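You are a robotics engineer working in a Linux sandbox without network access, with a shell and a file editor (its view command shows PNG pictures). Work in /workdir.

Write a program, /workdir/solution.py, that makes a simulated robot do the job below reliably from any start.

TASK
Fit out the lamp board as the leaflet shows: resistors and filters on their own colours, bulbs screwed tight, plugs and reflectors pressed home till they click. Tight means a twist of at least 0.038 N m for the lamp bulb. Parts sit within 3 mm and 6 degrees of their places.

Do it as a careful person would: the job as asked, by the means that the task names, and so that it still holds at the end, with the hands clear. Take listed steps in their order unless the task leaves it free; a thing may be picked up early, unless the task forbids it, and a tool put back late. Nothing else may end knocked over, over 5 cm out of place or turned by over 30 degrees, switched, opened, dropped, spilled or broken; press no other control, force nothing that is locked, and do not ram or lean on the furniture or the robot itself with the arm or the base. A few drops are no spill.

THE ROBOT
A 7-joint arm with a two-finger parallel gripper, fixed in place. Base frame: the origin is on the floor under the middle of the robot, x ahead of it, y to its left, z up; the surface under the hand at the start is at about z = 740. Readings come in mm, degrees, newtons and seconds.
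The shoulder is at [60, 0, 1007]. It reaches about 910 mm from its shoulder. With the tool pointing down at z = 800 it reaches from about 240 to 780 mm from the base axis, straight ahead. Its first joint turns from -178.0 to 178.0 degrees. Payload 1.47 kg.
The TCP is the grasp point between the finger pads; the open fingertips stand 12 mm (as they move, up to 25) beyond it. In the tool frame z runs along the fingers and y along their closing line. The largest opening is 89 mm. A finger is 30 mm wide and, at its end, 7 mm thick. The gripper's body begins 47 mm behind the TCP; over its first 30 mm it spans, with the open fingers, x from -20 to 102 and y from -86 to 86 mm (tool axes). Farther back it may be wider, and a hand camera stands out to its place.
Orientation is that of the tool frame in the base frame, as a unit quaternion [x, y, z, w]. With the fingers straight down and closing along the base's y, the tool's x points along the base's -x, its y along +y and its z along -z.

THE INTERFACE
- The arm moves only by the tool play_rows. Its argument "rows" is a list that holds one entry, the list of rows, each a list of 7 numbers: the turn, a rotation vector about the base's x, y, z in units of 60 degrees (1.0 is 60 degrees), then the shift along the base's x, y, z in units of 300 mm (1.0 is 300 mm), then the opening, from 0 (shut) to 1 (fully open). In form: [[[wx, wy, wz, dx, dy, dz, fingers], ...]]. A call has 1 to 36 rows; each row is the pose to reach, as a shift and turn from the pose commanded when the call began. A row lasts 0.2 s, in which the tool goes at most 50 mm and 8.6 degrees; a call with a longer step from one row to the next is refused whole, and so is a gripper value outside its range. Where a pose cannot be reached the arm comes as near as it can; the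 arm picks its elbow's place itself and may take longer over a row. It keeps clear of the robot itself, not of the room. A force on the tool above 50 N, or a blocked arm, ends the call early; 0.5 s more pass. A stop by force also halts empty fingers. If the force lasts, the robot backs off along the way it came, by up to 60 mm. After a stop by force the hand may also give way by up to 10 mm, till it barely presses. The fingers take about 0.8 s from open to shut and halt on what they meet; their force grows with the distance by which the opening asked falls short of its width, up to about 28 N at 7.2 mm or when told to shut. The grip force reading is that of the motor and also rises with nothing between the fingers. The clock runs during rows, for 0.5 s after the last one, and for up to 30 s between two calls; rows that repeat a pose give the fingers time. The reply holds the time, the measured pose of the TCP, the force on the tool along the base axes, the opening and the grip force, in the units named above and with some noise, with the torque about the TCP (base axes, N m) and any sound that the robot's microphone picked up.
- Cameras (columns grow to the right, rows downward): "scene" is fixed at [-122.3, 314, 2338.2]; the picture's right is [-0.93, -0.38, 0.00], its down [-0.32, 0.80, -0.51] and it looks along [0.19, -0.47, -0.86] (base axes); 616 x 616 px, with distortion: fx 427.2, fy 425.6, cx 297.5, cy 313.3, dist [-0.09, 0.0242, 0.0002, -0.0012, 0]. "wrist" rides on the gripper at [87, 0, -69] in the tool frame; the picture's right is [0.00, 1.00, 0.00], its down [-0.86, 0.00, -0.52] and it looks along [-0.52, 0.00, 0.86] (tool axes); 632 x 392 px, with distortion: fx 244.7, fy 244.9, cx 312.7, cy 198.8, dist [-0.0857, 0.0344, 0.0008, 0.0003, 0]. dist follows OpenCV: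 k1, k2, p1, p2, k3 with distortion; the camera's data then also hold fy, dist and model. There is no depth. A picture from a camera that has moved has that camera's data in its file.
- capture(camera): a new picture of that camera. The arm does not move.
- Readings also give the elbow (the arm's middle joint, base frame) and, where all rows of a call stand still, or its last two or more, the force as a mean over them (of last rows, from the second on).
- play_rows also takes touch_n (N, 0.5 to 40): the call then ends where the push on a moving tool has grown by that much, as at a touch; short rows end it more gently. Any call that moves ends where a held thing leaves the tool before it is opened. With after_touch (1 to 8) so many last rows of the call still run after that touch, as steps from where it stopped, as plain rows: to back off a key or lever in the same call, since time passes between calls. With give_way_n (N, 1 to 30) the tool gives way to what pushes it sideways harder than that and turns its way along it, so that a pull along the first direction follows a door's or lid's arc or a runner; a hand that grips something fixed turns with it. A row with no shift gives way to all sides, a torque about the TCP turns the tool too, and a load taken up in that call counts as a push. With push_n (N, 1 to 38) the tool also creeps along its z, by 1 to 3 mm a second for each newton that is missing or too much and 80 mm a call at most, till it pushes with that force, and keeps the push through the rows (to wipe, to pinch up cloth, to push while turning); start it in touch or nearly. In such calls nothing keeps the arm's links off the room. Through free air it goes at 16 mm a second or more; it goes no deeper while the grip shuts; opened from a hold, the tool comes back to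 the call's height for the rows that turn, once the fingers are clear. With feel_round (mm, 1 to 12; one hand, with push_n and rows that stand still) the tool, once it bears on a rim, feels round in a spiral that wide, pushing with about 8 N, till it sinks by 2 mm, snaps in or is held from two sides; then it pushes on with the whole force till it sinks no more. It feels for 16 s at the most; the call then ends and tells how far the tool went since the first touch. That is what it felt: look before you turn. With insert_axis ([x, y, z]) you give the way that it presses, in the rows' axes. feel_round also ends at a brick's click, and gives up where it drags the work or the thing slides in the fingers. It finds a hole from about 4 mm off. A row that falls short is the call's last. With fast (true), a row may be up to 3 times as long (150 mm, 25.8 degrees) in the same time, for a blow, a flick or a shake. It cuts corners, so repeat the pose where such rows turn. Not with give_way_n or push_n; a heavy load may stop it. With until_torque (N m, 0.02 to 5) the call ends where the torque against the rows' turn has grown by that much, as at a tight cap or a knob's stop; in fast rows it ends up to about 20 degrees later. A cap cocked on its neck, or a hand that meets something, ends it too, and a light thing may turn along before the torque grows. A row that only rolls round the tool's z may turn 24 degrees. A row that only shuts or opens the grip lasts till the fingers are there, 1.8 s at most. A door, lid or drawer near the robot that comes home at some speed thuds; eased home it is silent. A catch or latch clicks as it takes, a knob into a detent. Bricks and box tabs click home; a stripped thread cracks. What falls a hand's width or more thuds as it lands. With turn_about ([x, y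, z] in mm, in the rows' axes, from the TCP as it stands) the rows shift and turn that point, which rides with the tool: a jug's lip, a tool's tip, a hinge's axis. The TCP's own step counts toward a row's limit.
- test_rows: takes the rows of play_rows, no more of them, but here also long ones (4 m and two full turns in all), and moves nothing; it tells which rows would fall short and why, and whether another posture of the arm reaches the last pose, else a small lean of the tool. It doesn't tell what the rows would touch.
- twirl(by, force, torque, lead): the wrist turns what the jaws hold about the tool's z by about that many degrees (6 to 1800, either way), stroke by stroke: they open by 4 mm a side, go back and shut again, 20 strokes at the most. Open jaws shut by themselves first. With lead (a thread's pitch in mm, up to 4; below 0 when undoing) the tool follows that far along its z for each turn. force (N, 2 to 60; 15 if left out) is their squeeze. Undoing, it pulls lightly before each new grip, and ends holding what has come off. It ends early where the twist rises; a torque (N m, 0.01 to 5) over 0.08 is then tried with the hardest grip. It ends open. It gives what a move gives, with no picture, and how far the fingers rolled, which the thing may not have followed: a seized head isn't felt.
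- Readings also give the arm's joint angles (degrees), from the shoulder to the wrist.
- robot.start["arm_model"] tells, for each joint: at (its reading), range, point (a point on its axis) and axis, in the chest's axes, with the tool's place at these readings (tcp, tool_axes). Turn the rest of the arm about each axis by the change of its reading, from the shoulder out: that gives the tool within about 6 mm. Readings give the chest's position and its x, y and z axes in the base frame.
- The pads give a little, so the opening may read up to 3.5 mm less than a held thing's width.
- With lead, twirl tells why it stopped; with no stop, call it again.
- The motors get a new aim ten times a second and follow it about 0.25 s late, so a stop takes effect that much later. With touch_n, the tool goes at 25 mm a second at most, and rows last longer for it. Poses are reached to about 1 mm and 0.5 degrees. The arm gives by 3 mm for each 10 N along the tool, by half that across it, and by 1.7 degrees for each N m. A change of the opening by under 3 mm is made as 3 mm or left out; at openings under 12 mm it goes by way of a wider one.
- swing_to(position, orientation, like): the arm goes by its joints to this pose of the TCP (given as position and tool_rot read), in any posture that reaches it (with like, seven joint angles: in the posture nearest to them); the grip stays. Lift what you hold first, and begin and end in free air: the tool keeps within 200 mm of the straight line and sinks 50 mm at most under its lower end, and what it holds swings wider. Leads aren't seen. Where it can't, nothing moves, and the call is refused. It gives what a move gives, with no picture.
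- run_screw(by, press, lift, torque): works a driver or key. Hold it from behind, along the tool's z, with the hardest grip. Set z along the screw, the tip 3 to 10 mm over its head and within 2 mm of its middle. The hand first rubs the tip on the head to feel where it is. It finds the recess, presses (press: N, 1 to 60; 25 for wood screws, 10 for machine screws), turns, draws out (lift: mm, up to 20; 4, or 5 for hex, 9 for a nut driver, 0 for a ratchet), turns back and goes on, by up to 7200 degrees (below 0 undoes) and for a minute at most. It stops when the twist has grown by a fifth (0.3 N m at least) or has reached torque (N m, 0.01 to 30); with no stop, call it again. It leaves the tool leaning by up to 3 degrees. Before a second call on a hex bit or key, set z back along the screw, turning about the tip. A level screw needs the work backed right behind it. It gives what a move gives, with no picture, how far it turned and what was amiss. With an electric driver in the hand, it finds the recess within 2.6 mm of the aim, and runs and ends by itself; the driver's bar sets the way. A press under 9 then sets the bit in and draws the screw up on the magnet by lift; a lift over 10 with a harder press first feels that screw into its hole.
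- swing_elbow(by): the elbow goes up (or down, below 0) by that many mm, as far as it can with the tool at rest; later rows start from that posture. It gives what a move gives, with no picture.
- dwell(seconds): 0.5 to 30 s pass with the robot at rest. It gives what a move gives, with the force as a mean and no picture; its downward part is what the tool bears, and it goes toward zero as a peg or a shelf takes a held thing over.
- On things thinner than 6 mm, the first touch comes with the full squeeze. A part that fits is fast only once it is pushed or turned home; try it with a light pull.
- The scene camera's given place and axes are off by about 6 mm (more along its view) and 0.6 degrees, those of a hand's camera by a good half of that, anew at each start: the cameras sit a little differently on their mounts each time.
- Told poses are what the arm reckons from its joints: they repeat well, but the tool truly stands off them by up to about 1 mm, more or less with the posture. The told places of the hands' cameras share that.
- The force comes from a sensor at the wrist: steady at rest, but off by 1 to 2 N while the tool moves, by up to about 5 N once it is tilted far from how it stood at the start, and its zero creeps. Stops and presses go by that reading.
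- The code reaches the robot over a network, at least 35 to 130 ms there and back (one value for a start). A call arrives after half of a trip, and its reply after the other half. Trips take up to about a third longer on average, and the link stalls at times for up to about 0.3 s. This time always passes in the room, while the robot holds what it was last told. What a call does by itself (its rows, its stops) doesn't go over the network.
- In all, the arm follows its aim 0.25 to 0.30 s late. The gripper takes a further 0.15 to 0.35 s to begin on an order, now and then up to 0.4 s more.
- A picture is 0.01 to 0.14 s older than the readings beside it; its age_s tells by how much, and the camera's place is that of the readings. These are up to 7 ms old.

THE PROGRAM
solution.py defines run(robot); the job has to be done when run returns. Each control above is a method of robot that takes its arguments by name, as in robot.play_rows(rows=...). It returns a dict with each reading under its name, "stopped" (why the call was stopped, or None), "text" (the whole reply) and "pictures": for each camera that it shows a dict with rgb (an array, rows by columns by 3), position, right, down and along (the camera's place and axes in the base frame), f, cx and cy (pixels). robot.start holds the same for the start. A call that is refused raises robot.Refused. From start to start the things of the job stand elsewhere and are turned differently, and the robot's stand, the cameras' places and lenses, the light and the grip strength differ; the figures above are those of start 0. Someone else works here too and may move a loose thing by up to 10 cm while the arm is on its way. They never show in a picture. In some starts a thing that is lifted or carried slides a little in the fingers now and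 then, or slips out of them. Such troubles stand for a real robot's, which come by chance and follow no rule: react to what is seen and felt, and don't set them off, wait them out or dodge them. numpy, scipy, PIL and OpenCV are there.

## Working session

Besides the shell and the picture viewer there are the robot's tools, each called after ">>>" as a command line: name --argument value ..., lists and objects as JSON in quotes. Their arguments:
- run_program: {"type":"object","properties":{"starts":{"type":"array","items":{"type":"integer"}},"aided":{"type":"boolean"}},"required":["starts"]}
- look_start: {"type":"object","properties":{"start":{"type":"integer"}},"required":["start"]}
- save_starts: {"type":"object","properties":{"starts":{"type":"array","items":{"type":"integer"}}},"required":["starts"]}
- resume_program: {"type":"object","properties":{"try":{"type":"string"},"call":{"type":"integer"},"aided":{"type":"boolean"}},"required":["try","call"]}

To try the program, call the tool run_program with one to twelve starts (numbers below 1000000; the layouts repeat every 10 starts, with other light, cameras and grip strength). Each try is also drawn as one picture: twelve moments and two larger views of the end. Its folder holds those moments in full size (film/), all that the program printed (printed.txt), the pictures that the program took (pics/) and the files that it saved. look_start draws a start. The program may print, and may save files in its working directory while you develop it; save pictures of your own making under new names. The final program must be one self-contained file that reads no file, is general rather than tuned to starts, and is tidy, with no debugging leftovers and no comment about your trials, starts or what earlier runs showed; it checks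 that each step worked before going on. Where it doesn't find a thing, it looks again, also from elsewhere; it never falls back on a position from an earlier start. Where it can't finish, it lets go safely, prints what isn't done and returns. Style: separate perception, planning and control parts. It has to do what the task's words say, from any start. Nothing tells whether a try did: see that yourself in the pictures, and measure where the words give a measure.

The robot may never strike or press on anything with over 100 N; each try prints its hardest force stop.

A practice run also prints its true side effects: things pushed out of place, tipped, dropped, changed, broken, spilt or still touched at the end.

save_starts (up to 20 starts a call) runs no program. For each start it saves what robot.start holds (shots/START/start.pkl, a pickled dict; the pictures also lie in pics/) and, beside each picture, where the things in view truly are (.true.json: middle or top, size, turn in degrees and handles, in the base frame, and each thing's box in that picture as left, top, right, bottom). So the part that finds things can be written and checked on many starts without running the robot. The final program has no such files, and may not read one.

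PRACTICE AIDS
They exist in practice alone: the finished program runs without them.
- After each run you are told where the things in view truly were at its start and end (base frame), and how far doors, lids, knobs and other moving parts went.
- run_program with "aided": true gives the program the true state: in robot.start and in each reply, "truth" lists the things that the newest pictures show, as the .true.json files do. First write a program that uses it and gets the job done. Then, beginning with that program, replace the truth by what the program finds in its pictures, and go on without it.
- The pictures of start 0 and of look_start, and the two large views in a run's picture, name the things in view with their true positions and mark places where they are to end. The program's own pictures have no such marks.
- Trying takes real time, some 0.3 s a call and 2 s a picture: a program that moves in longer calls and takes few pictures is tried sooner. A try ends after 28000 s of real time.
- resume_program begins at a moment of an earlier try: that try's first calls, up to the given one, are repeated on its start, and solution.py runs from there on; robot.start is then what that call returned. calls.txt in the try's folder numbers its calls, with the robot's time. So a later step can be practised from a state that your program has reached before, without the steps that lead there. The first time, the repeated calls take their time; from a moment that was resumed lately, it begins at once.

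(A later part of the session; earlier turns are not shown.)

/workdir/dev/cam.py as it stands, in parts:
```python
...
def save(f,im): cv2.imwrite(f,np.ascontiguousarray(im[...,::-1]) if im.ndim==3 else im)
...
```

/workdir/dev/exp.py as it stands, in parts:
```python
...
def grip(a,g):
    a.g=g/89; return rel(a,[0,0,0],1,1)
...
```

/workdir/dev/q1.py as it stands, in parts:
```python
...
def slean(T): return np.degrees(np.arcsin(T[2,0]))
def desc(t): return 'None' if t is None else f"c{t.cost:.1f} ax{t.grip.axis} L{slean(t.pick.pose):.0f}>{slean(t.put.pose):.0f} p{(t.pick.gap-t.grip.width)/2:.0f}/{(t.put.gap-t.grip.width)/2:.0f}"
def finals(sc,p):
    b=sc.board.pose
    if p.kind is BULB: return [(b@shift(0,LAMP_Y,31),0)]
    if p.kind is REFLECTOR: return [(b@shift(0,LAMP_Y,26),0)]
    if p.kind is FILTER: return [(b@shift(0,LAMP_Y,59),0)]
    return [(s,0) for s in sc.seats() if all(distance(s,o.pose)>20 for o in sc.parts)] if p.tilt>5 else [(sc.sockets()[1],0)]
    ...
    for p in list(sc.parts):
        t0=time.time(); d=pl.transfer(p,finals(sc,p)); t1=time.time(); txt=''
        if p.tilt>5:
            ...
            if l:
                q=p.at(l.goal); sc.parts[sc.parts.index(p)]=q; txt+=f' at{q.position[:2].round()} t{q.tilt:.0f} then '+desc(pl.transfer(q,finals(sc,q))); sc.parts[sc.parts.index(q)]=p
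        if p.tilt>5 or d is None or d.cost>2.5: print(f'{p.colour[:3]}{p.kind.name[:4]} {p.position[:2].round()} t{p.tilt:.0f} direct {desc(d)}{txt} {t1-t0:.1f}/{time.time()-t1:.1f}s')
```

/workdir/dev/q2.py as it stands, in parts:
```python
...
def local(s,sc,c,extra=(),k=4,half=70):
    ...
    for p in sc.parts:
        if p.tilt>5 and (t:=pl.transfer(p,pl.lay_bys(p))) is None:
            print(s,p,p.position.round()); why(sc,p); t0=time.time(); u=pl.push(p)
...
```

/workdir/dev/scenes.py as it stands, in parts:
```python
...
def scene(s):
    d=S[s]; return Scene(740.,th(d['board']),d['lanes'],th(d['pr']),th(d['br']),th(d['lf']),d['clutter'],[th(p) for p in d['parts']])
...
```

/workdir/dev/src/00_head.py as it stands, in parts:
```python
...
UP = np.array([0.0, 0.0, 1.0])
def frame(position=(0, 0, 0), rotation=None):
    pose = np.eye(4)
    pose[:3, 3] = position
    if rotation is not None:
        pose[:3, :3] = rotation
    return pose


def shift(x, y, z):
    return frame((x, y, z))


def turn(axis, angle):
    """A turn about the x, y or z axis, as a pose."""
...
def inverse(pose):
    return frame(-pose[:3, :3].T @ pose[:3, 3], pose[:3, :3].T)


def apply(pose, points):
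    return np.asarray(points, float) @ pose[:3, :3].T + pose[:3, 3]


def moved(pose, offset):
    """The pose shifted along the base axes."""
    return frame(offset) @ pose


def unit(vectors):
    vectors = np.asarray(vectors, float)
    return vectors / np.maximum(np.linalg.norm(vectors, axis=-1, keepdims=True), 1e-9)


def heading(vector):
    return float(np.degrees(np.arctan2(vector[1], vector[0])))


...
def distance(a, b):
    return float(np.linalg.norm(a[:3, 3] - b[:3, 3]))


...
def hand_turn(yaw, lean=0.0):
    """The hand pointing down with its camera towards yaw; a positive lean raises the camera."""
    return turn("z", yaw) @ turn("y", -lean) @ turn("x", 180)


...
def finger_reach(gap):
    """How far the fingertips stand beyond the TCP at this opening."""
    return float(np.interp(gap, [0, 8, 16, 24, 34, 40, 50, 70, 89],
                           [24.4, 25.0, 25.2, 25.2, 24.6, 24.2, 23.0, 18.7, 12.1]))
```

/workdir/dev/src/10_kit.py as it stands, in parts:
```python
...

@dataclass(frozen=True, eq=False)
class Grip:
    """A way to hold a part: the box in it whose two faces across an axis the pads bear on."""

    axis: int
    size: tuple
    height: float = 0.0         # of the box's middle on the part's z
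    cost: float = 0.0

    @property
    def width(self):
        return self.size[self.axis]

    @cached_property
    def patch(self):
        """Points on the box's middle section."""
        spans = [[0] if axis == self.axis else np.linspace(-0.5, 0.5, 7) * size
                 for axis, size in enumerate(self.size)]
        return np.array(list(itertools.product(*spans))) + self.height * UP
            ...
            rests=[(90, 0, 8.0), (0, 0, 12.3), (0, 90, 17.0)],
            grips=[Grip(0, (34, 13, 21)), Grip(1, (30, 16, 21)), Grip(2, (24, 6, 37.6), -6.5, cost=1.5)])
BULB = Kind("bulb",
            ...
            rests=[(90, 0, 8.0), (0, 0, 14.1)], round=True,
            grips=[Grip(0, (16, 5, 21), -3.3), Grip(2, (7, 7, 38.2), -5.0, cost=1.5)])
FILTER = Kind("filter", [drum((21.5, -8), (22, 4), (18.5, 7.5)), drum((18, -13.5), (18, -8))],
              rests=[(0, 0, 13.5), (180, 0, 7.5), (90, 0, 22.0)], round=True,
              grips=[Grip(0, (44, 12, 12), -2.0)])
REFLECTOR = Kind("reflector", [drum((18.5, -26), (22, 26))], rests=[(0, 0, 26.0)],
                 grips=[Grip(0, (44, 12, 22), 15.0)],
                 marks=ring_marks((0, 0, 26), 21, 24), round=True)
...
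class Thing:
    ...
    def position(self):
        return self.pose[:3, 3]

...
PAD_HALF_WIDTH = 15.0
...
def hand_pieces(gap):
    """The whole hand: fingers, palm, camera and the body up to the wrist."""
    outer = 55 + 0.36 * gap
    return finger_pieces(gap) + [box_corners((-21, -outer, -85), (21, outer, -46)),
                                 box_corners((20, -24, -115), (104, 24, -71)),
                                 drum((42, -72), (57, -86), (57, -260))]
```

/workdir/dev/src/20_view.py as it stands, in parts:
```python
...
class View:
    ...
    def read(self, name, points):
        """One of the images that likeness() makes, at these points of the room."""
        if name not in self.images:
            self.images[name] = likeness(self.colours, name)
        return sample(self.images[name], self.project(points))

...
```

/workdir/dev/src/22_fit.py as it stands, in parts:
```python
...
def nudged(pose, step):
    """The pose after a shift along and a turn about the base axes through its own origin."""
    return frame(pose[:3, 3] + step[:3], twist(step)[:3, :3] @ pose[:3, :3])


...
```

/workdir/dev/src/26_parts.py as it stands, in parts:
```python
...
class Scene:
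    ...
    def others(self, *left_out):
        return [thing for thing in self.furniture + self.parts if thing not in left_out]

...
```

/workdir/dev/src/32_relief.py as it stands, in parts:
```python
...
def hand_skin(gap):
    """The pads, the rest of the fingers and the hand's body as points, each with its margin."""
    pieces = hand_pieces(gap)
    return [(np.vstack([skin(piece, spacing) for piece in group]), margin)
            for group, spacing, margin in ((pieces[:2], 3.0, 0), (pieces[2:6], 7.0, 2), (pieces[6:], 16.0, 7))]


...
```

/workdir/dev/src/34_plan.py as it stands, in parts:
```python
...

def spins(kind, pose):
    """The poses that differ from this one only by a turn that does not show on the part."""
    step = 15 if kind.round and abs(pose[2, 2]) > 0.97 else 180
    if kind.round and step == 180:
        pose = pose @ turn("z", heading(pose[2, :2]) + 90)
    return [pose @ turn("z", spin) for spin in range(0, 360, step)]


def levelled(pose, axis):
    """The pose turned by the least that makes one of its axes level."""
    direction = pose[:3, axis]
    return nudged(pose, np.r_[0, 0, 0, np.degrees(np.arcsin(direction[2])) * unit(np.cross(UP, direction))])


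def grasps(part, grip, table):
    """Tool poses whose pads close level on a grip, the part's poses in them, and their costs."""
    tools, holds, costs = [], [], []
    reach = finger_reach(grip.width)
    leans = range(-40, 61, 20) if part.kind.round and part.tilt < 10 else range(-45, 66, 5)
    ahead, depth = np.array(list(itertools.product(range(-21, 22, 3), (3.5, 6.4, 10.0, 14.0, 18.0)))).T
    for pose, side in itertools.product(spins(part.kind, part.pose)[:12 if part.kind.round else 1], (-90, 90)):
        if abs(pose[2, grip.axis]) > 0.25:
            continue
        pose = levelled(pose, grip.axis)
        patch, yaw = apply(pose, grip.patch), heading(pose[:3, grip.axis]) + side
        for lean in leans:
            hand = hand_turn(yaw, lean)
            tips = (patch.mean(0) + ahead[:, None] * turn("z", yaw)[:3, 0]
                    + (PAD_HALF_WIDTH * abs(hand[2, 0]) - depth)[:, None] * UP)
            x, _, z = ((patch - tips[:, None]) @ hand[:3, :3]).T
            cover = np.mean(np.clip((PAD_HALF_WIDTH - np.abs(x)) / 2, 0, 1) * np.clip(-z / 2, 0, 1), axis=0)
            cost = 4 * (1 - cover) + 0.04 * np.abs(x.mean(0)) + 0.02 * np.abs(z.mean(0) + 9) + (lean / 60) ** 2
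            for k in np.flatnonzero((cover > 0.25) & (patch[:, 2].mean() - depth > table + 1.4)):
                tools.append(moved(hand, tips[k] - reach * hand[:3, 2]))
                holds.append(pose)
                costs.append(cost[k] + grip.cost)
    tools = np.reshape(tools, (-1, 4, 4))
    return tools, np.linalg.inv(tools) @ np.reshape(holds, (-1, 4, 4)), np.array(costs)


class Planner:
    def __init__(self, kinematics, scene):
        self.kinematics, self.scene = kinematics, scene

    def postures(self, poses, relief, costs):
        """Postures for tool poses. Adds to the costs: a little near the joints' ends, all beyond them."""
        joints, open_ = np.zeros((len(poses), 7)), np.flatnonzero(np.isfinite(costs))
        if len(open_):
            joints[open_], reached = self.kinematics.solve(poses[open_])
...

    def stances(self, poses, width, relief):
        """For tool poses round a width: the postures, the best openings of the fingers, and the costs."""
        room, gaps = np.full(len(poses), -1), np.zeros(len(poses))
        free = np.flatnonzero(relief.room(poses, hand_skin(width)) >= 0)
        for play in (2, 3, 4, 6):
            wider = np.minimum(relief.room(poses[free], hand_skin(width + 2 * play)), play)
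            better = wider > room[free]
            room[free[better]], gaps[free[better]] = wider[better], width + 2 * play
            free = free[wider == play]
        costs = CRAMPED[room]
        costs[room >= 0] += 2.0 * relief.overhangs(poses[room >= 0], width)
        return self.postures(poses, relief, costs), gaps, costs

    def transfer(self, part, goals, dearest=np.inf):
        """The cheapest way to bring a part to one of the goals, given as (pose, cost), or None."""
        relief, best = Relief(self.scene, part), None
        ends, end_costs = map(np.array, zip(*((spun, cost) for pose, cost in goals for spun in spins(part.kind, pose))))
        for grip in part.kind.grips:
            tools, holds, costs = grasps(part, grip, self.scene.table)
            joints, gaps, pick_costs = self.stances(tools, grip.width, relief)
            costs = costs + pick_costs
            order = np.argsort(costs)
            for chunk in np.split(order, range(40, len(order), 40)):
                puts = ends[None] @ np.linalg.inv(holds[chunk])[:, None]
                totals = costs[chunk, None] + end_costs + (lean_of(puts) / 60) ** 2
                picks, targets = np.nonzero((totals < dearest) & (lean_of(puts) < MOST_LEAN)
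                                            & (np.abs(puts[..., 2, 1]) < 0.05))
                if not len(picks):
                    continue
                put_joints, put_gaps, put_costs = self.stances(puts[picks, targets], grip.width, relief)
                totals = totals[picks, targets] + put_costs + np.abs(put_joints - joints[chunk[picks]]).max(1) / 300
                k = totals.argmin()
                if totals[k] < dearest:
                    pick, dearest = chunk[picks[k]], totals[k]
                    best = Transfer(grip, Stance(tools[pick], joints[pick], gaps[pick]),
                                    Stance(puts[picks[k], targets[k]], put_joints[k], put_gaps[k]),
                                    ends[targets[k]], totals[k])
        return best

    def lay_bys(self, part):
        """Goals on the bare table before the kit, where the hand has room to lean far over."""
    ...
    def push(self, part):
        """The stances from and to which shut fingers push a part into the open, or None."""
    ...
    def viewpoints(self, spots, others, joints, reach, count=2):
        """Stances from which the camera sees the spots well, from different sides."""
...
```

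View /workdir/dev/a.png

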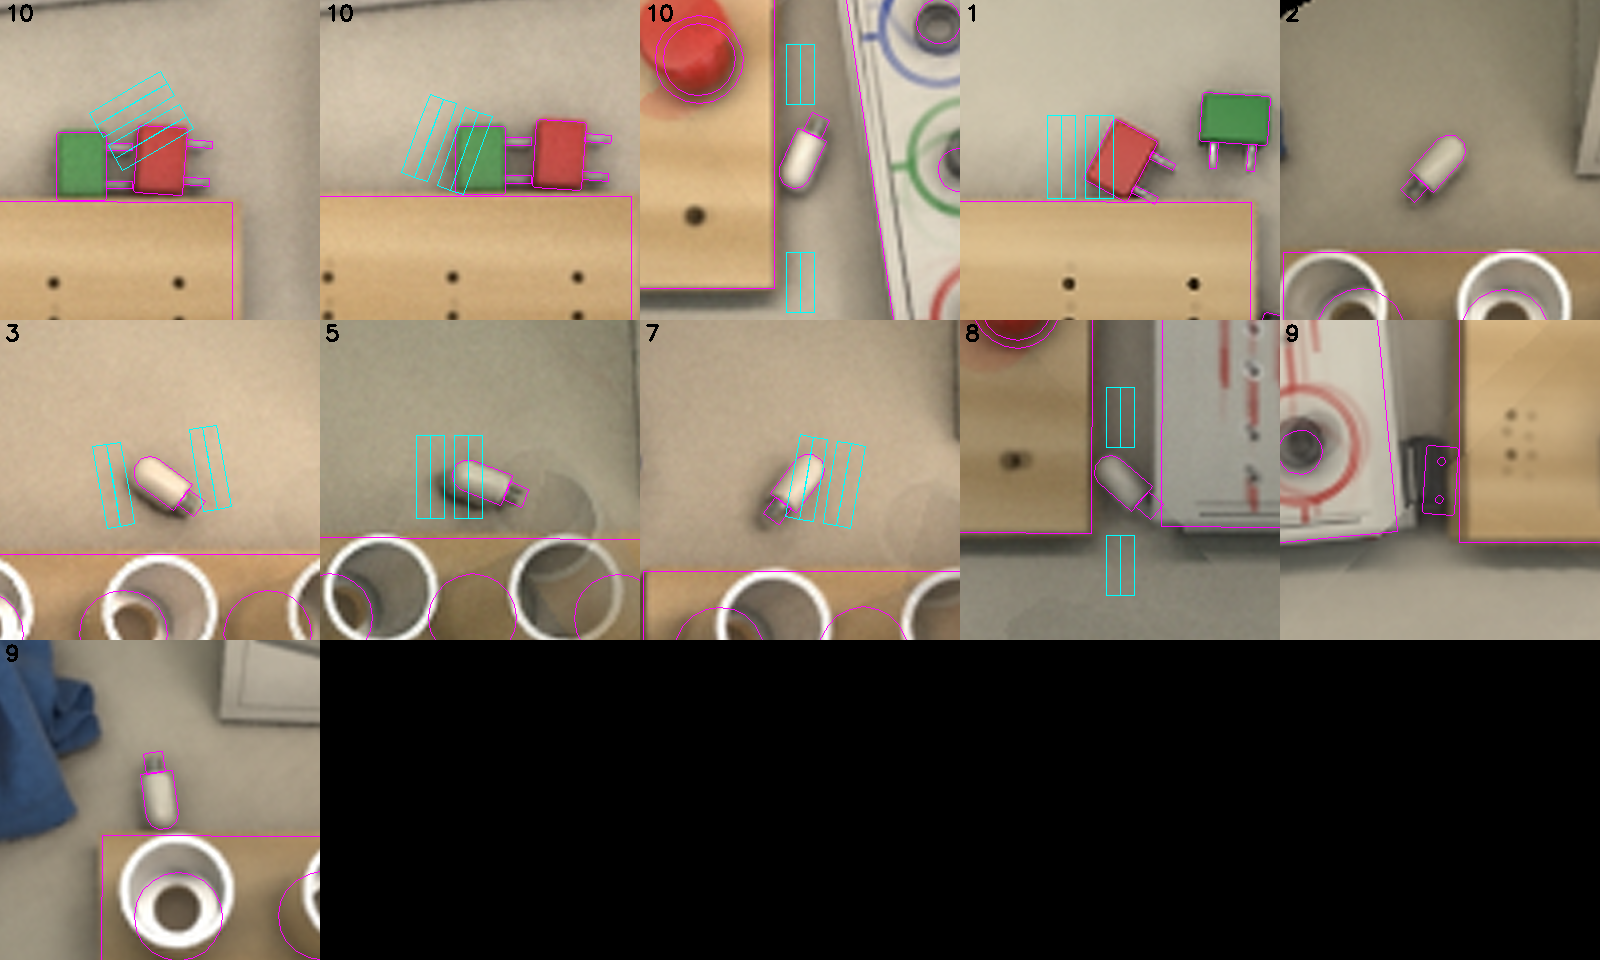

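```bash
cd /workdir/dev; python - <<'E'
p='src/10_kit.py'; s=open(p).read()
a=s.index('@dataclass(frozen=True, eq=False)\nclass Grip'); b=s.index('@dataclass(frozen=True, eq=False)\nclass Kind')
s=s[:a]+'''@dataclass(frozen=True, eq=False)
class Grip:
    """A way to hold a part."""

    place: np.ndarray       # a frame in the part; the pads close along its x
    face: tuple             # the size along its y and z of what they bear on
    width: float
    least: float            # the width once the part has given way to the pads
    cost: float = 0.0

    @property
    def patch(self):
        """Points on the section half-way between the pads."""
        steps = np.linspace(-0.5, 0.5, 7)
        return np.array([(0, y * self.face[0], z * self.face[1]) for y in steps for z in steps])


'''+s[b:]
s=s.replace("grips=[Grip(0, (34, 13, 21)), Grip(1, (30, 16, 21)), Grip(2, (24, 6, 37.6), -6.5, cost=1.5)])",
"""grips=[Grip(frame(), (13, 21), 34, 34), Grip(turn("z", 90), (30, 21), 16, 16),
                   Grip(shift(0, 0, -6.5) @ turn("y", 90), (6, 24), 38, 34, cost=1.5)])""")
s=s.replace("grips=[Grip(0, (16, 5, 21), -3.3), Grip(2, (7, 7, 38.2), -5.0, cost=1.5)])",
"""grips=[Grip(shift(0, 0, -3.3), (5, 21), 16, 16),
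                   Grip(shift(0, 0, -5) @ turn("y", 90), (7, 7), 38, 16, cost=1.5)])""")
s=s.replace("Grip(0, (44, 12, 12), -2.0)","Grip(shift(0, 0, -2), (12, 12), 44, 44)").replace("Grip(0, (44, 12, 22), 15.0)","Grip(shift(0, 0, 15), (12, 22), 44, 44)")
open(p,'w').write(s)
p='src/34_plan.py'; s=open(p).read()
a=s.index('def spins('); b=s.index('class Planner')
s=s[:a]+'''def spins(kind, pose):
    """The poses that differ from this one only by a turn that does not show on the part."""
    if kind.round:
        pose = pose @ turn("z", heading(pose[2, :2]) + 90)
    return [pose @ turn("z", spin) for spin in range(0, 360, 15 if kind.round else 180)]


def slanted_grips(part):
    """Grips across a loose part in any level direction. They only serve to fetch it into the open."""
    corners, grips = apply(part.pose, part.kind.corners), []
    for yaw in range(0, 180, 10):
        along = (corners - part.position) @ turn("z", yaw)[:3, 0]
        place = frame(part.position) @ turn("z", yaw) @ shift((along.min() + along.max()) / 2, 0, 0)
        grips.append(Grip(inverse(part.pose) @ place, (22, 7), round(np.ptp(along)), 16, cost=4.0))
    return grips


def grasps(part, grip, table):
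    """Tool poses whose pads close level on a grip, the part's poses in them, and their costs."""
    tools, holds, costs = [], [], []
    reach = finger_reach(grip.least)
    is_upright = part.kind.round and abs(part.pose[2, 2]) > 0.97
    poses = spins(part.kind, part.pose)[:12 if is_upright else 1] if grip in part.kind.grips else [part.pose]
    ahead, depth = np.array(list(itertools.product(range(-21, 22, 3), (3.5, 6.4, 10.0, 14.0, 18.0)))).T
    for pose, side in itertools.product(poses, (-90, 90)):
        across = (pose @ grip.place)[:3, 0]
        if abs(across[2]) > 0.25:
            continue
        pose = nudged(pose, np.r_[0, 0, 0, np.degrees(np.arcsin(across[2])) * unit(np.cross(UP, across))])
        patch, yaw = apply(pose @ grip.place, grip.patch), heading(across) + side
        for lean in range(-40, 61, 10) if is_upright else range(-45, 66, 5):
            hand = hand_turn(yaw, lean)
            tips = (patch.mean(0) + ahead[:, None] * turn("z", yaw)[:3, 0]
                    + (PAD_HALF_WIDTH * abs(hand[2, 0]) - depth)[:, None] * UP)
            x, _, z = ((patch - tips[:, None]) @ hand[:3, :3]).T
            cover = np.mean(np.clip((PAD_HALF_WIDTH - np.abs(x)) / 2, 0, 1) * np.clip(-z / 2, 0, 1), axis=0)
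            cost = 4 * (1 - cover) + 0.04 * np.abs(x.mean(0)) + 0.02 * np.abs(z.mean(0) + 9) + (lean / 60) ** 2
            usable = (cover > 0.25) & (patch[:, 2].mean() - depth > table + 1.4)
            for k in np.flatnonzero(usable & (cover > 0.6 * cover[usable].max(initial=0))):
                tools.append(moved(hand, tips[k] - reach * hand[:3, 2]))
                holds.append(pose)
                costs.append(cost[k] + grip.cost)
    tools = np.reshape(tools, (-1, 4, 4))
    return tools, np.linalg.inv(tools) @ np.reshape(holds, (-1, 4, 4)), np.array(costs)


'''+s[b:]
s=s.replace('''def stances(self, poses, width, relief):
        """For tool poses round a width: the postures, the best openings of the fingers, and the costs."""
        room, gaps = np.full(len(poses), -1), np.zeros(len(poses))
        free = np.flatnonzero(relief.room(poses, hand_skin(width)) >= 0)''','''def stances(self, poses, grip, relief):
        """For tool poses round a grip: the postures, the best openings of the fingers, and the costs."""
        room, gaps, width = np.full(len(poses), -1), np.zeros(len(poses)), grip.width
        free = np.flatnonzero(relief.room(poses, hand_skin(grip.least)[:1]) >= 0)''')
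s=s.replace("self.stances(tools, grip.width, relief)","self.stances(tools, grip, relief)").replace("self.stances(puts[picks, targets], grip.width, relief)","self.stances(puts[picks, targets], grip, relief)")
s=s.replace("def transfer(self, part, goals, dearest=np.inf):","def transfer(self, part, goals, grips, dearest=np.inf):")
s=s.replace('''        for grip in part.kind.grips:
''','''        for grip in grips:
            if grip.cost >= dearest:
                continue
''')
open(p,'w').write(s)
s=open('q1.py').read()
s=s.replace("ax{t.grip.axis}","w{t.grip.width}{'s' if t.grip.cost>3 else ''}").replace("finals(sc,p))","finals(sc,p),p.kind.grips)").replace("finals(sc,q))","finals(sc,q),p.kind.grips)").replace("pl.lay_bys(p))","pl.lay_bys(p),p.kind.grips+slanted_grips(p))")
open('q1.py','w').write(s)
E
cat > q3.py <<'E'
from q2 import *
ims=[]
for s in STARTS:
    sc=scene(s); pl=Planner(K,sc)
    for p in sc.parts:
        if p.tilt<5: continue
        t0=time.time(); t=pl.transfer(p,pl.lay_bys(p),p.kind.grips+slanted_grips(p))
        if t is None or t.cost>5.5:
            print(s,p,p.position.round(),desc(t),f'{time.time()-t0:.1f}s')
            ex=[apply(t.pick.pose,f) for f in hand_pieces(t.pick.gap)[:2]+hand_pieces(t.pick.gap)[4:8]] if t else []
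            ims.append(local(s,sc,p.position,ex,k=1.5,half=110) if 0 else local(s,sc,p.position,ex,k=2,half=80)); cv2.putText(ims[-1],str(s),(5,20),0,.7,(0,0,0),2)
save('a.png',tile(ims,6))
E
export OMP_NUM_THREADS=1 OPENBLAS_NUM_THREADS=1; timeout 550 python q3.py
```

```text
10 red plug [ 715. -402.  748.] c17.0 w44s L-30>-30 p2/6 0.6s
10 green plug [ 713. -362.  748.] None 0.4s
10 white bulb [569.  40. 748.] c6.6 w38s L-5>-5 p4/6 0.9s
10 white bulb [489. 244. 748.] c5.9 w33s L0>0 p6/6 0.9s
1 red plug [ 716. -324.  748.] c7.9 w46s L5>5 p2/6 0.8s
2 black plug [ 535. -308.  748.] c6.9 w38 L-5>-5 p2/6 0.5s
2 white bulb [792. 344. 748.] c9.4 w32s L25>25 p4/6 0.8s
3 red plug [ 741. -247.  748.] c6.4 w46s L-10>-10 p6/6 0.6s
3 green plug [ 729. -294.  748.] c9.4 w43s L-5>-5 p2/6 0.5s
3 white bulb [491. 330. 748.] c6.3 w35s L0>0 p4/6 0.8s
3 white bulb [782. 245. 748.] c6.8 w33s L15>15 p6/6 1.4s
4 white bulb [488. 281. 748.] c6.0 w38s L0>0 p6/6 1.1s
5 white bulb [774. 159. 748.] c7.3 w38s L5>5 p4/6 0.9s
6 blue plug [ 502. -311.  748.] c8.7 w38 L-30>-30 p2/6 0.5s
6 black plug [ 510. -358.  748.] c5.7 w45s L-5>-5 p6/6 0.6s
7 red plug [ 726. -344.  748.] c6.0 w38 L-25>-25 p6/6 0.7s
7 green plug [ 712. -392.  748.] c7.8 w38 L-30>-30 p2/6 0.5s
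7 white bulb [790. 196. 748.] c6.6 w34s L10>10 p6/6 1.1s
8 black plug [ 724. -199.  757.] c5.6 w16 L0>0 p4/6 1.1s
8 white bulb [533.  87. 748.] c8.8 w32s L0>0 p2/6 0.7s
9 black plug [ 537. -149.  752.] None 0.4s
9 white bulb [764. 344. 748.] None 0.7s
```

View /workdir/dev/a.png

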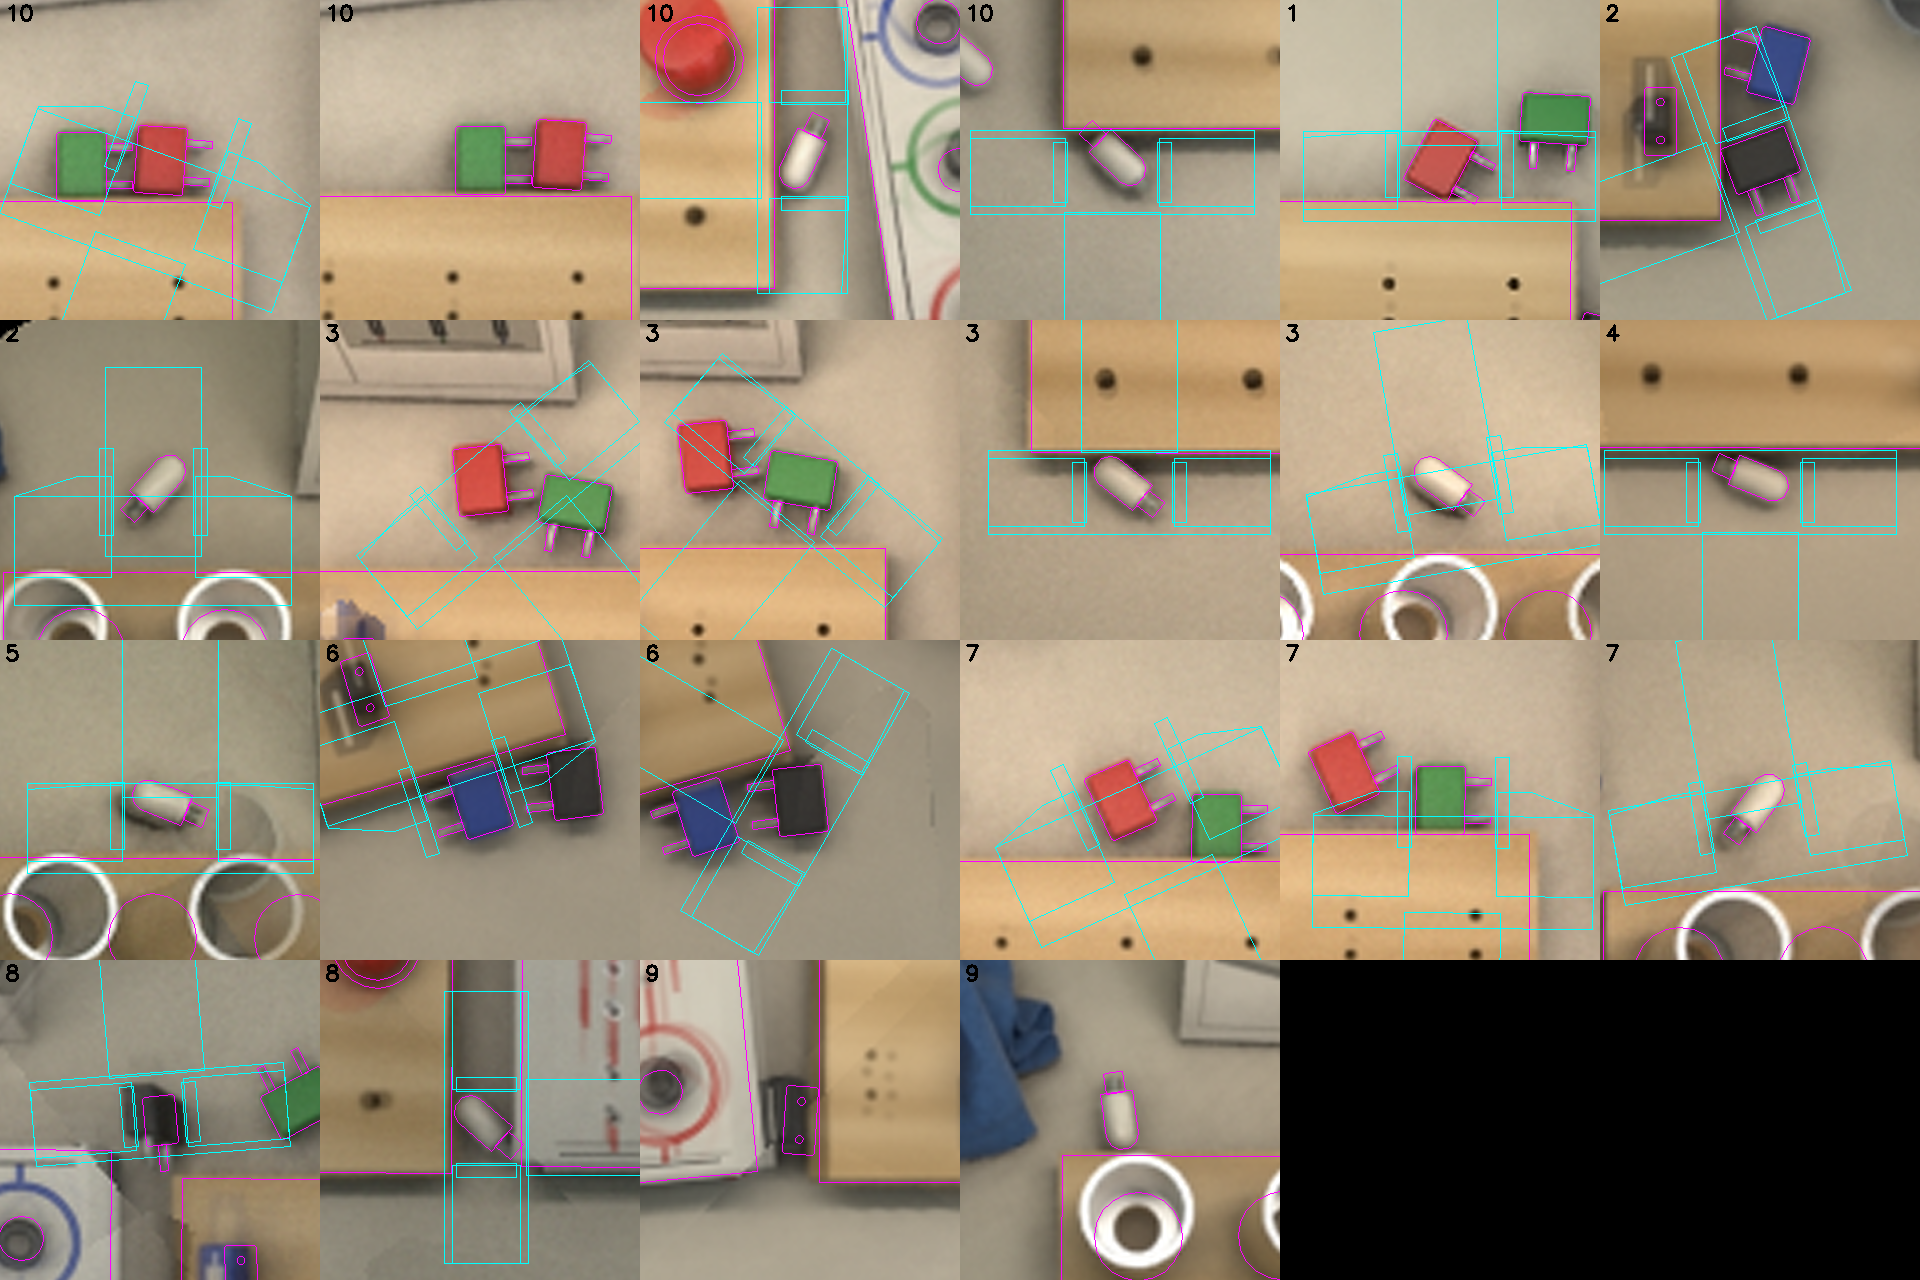

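```bash
cd /workdir/dev; cat > q4.py <<'E'
from q2 import *
sc=scene(9); p=[p for p in sc.parts if p.kind is BULB and p.position[0]>750][0]; pl=Planner(K,sc)
G=p.kind.grips+slanted_grips(p); goals=pl.lay_bys(p)
c=sc.clutter; sc.clutter=c&False; print('no clutter',desc(pl.transfer(p,goals,G))); sc.clutter=c
l=sc.leaflet; sc.leaflet=l.at(moved(l.pose,(100,0,0))); print('no leaflet',desc(pl.transfer(p,goals,G))); sc.leaflet=l
for o in list(sc.parts):
    if o is not p and distance(o.pose,p.pose)<130:
        sc.parts.remove(o); print('without',o,o.position.round(),desc(pl.transfer(p,goals,G))); sc.parts.append(o)
t0=time.time(); u=pl.push(p); print(time.time()-t0,u and (u[0].pose[:3,3],u[1].pose[:3,3]))
for s in (1,9,2):
  sc=scene(s); pl=Planner(K,sc)
  for p in sc.parts:
    if p.position[0]>725:
        t0=time.time(); vs=pl.viewpoints(apply(p.pose,p.kind.body),sc.others(p),np.zeros(7),190)
        print(s,p,p.position.round(),[((v.pose@CAMERA_MOUNT)[:3,3]-p.position).round().tolist() for v in vs],[round(slean(v.pose)) for v in vs],f'{time.time()-t0:.2f}')
E
export OMP_NUM_THREADS=1 OPENBLAS_NUM_THREADS=1; timeout 550 python q4.py
```

```text
no clutter c5.8 w16 L20>20 p3/6
no leaflet None
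without white reflector [707. 262. 785.] None
without white reflector [706. 335. 785.] c8.9 w16 L35>35 p2/6
0.33610105514526367 None
1 green plug [ 736. -381.  748.] [[0.0, -0.0, 190.0], [-97.0, -27.0, 161.0]] [20, 5] 0.12
9 red plug [ 748. -284.  748.] [[0.0, -0.0, 190.0], [-38.0, -93.0, 161.0]] [20, 5] 0.11
9 white bulb [764. 344. 748.] [[-5.0, -1.0, 190.0], [-31.0, 52.0, 181.0]] [20, 5] 0.09
2 white bulb [792. 344. 748.] [[3.0, -3.0, 190.0], [28.0, -56.0, 181.0]] [20, 20] 0.09
```

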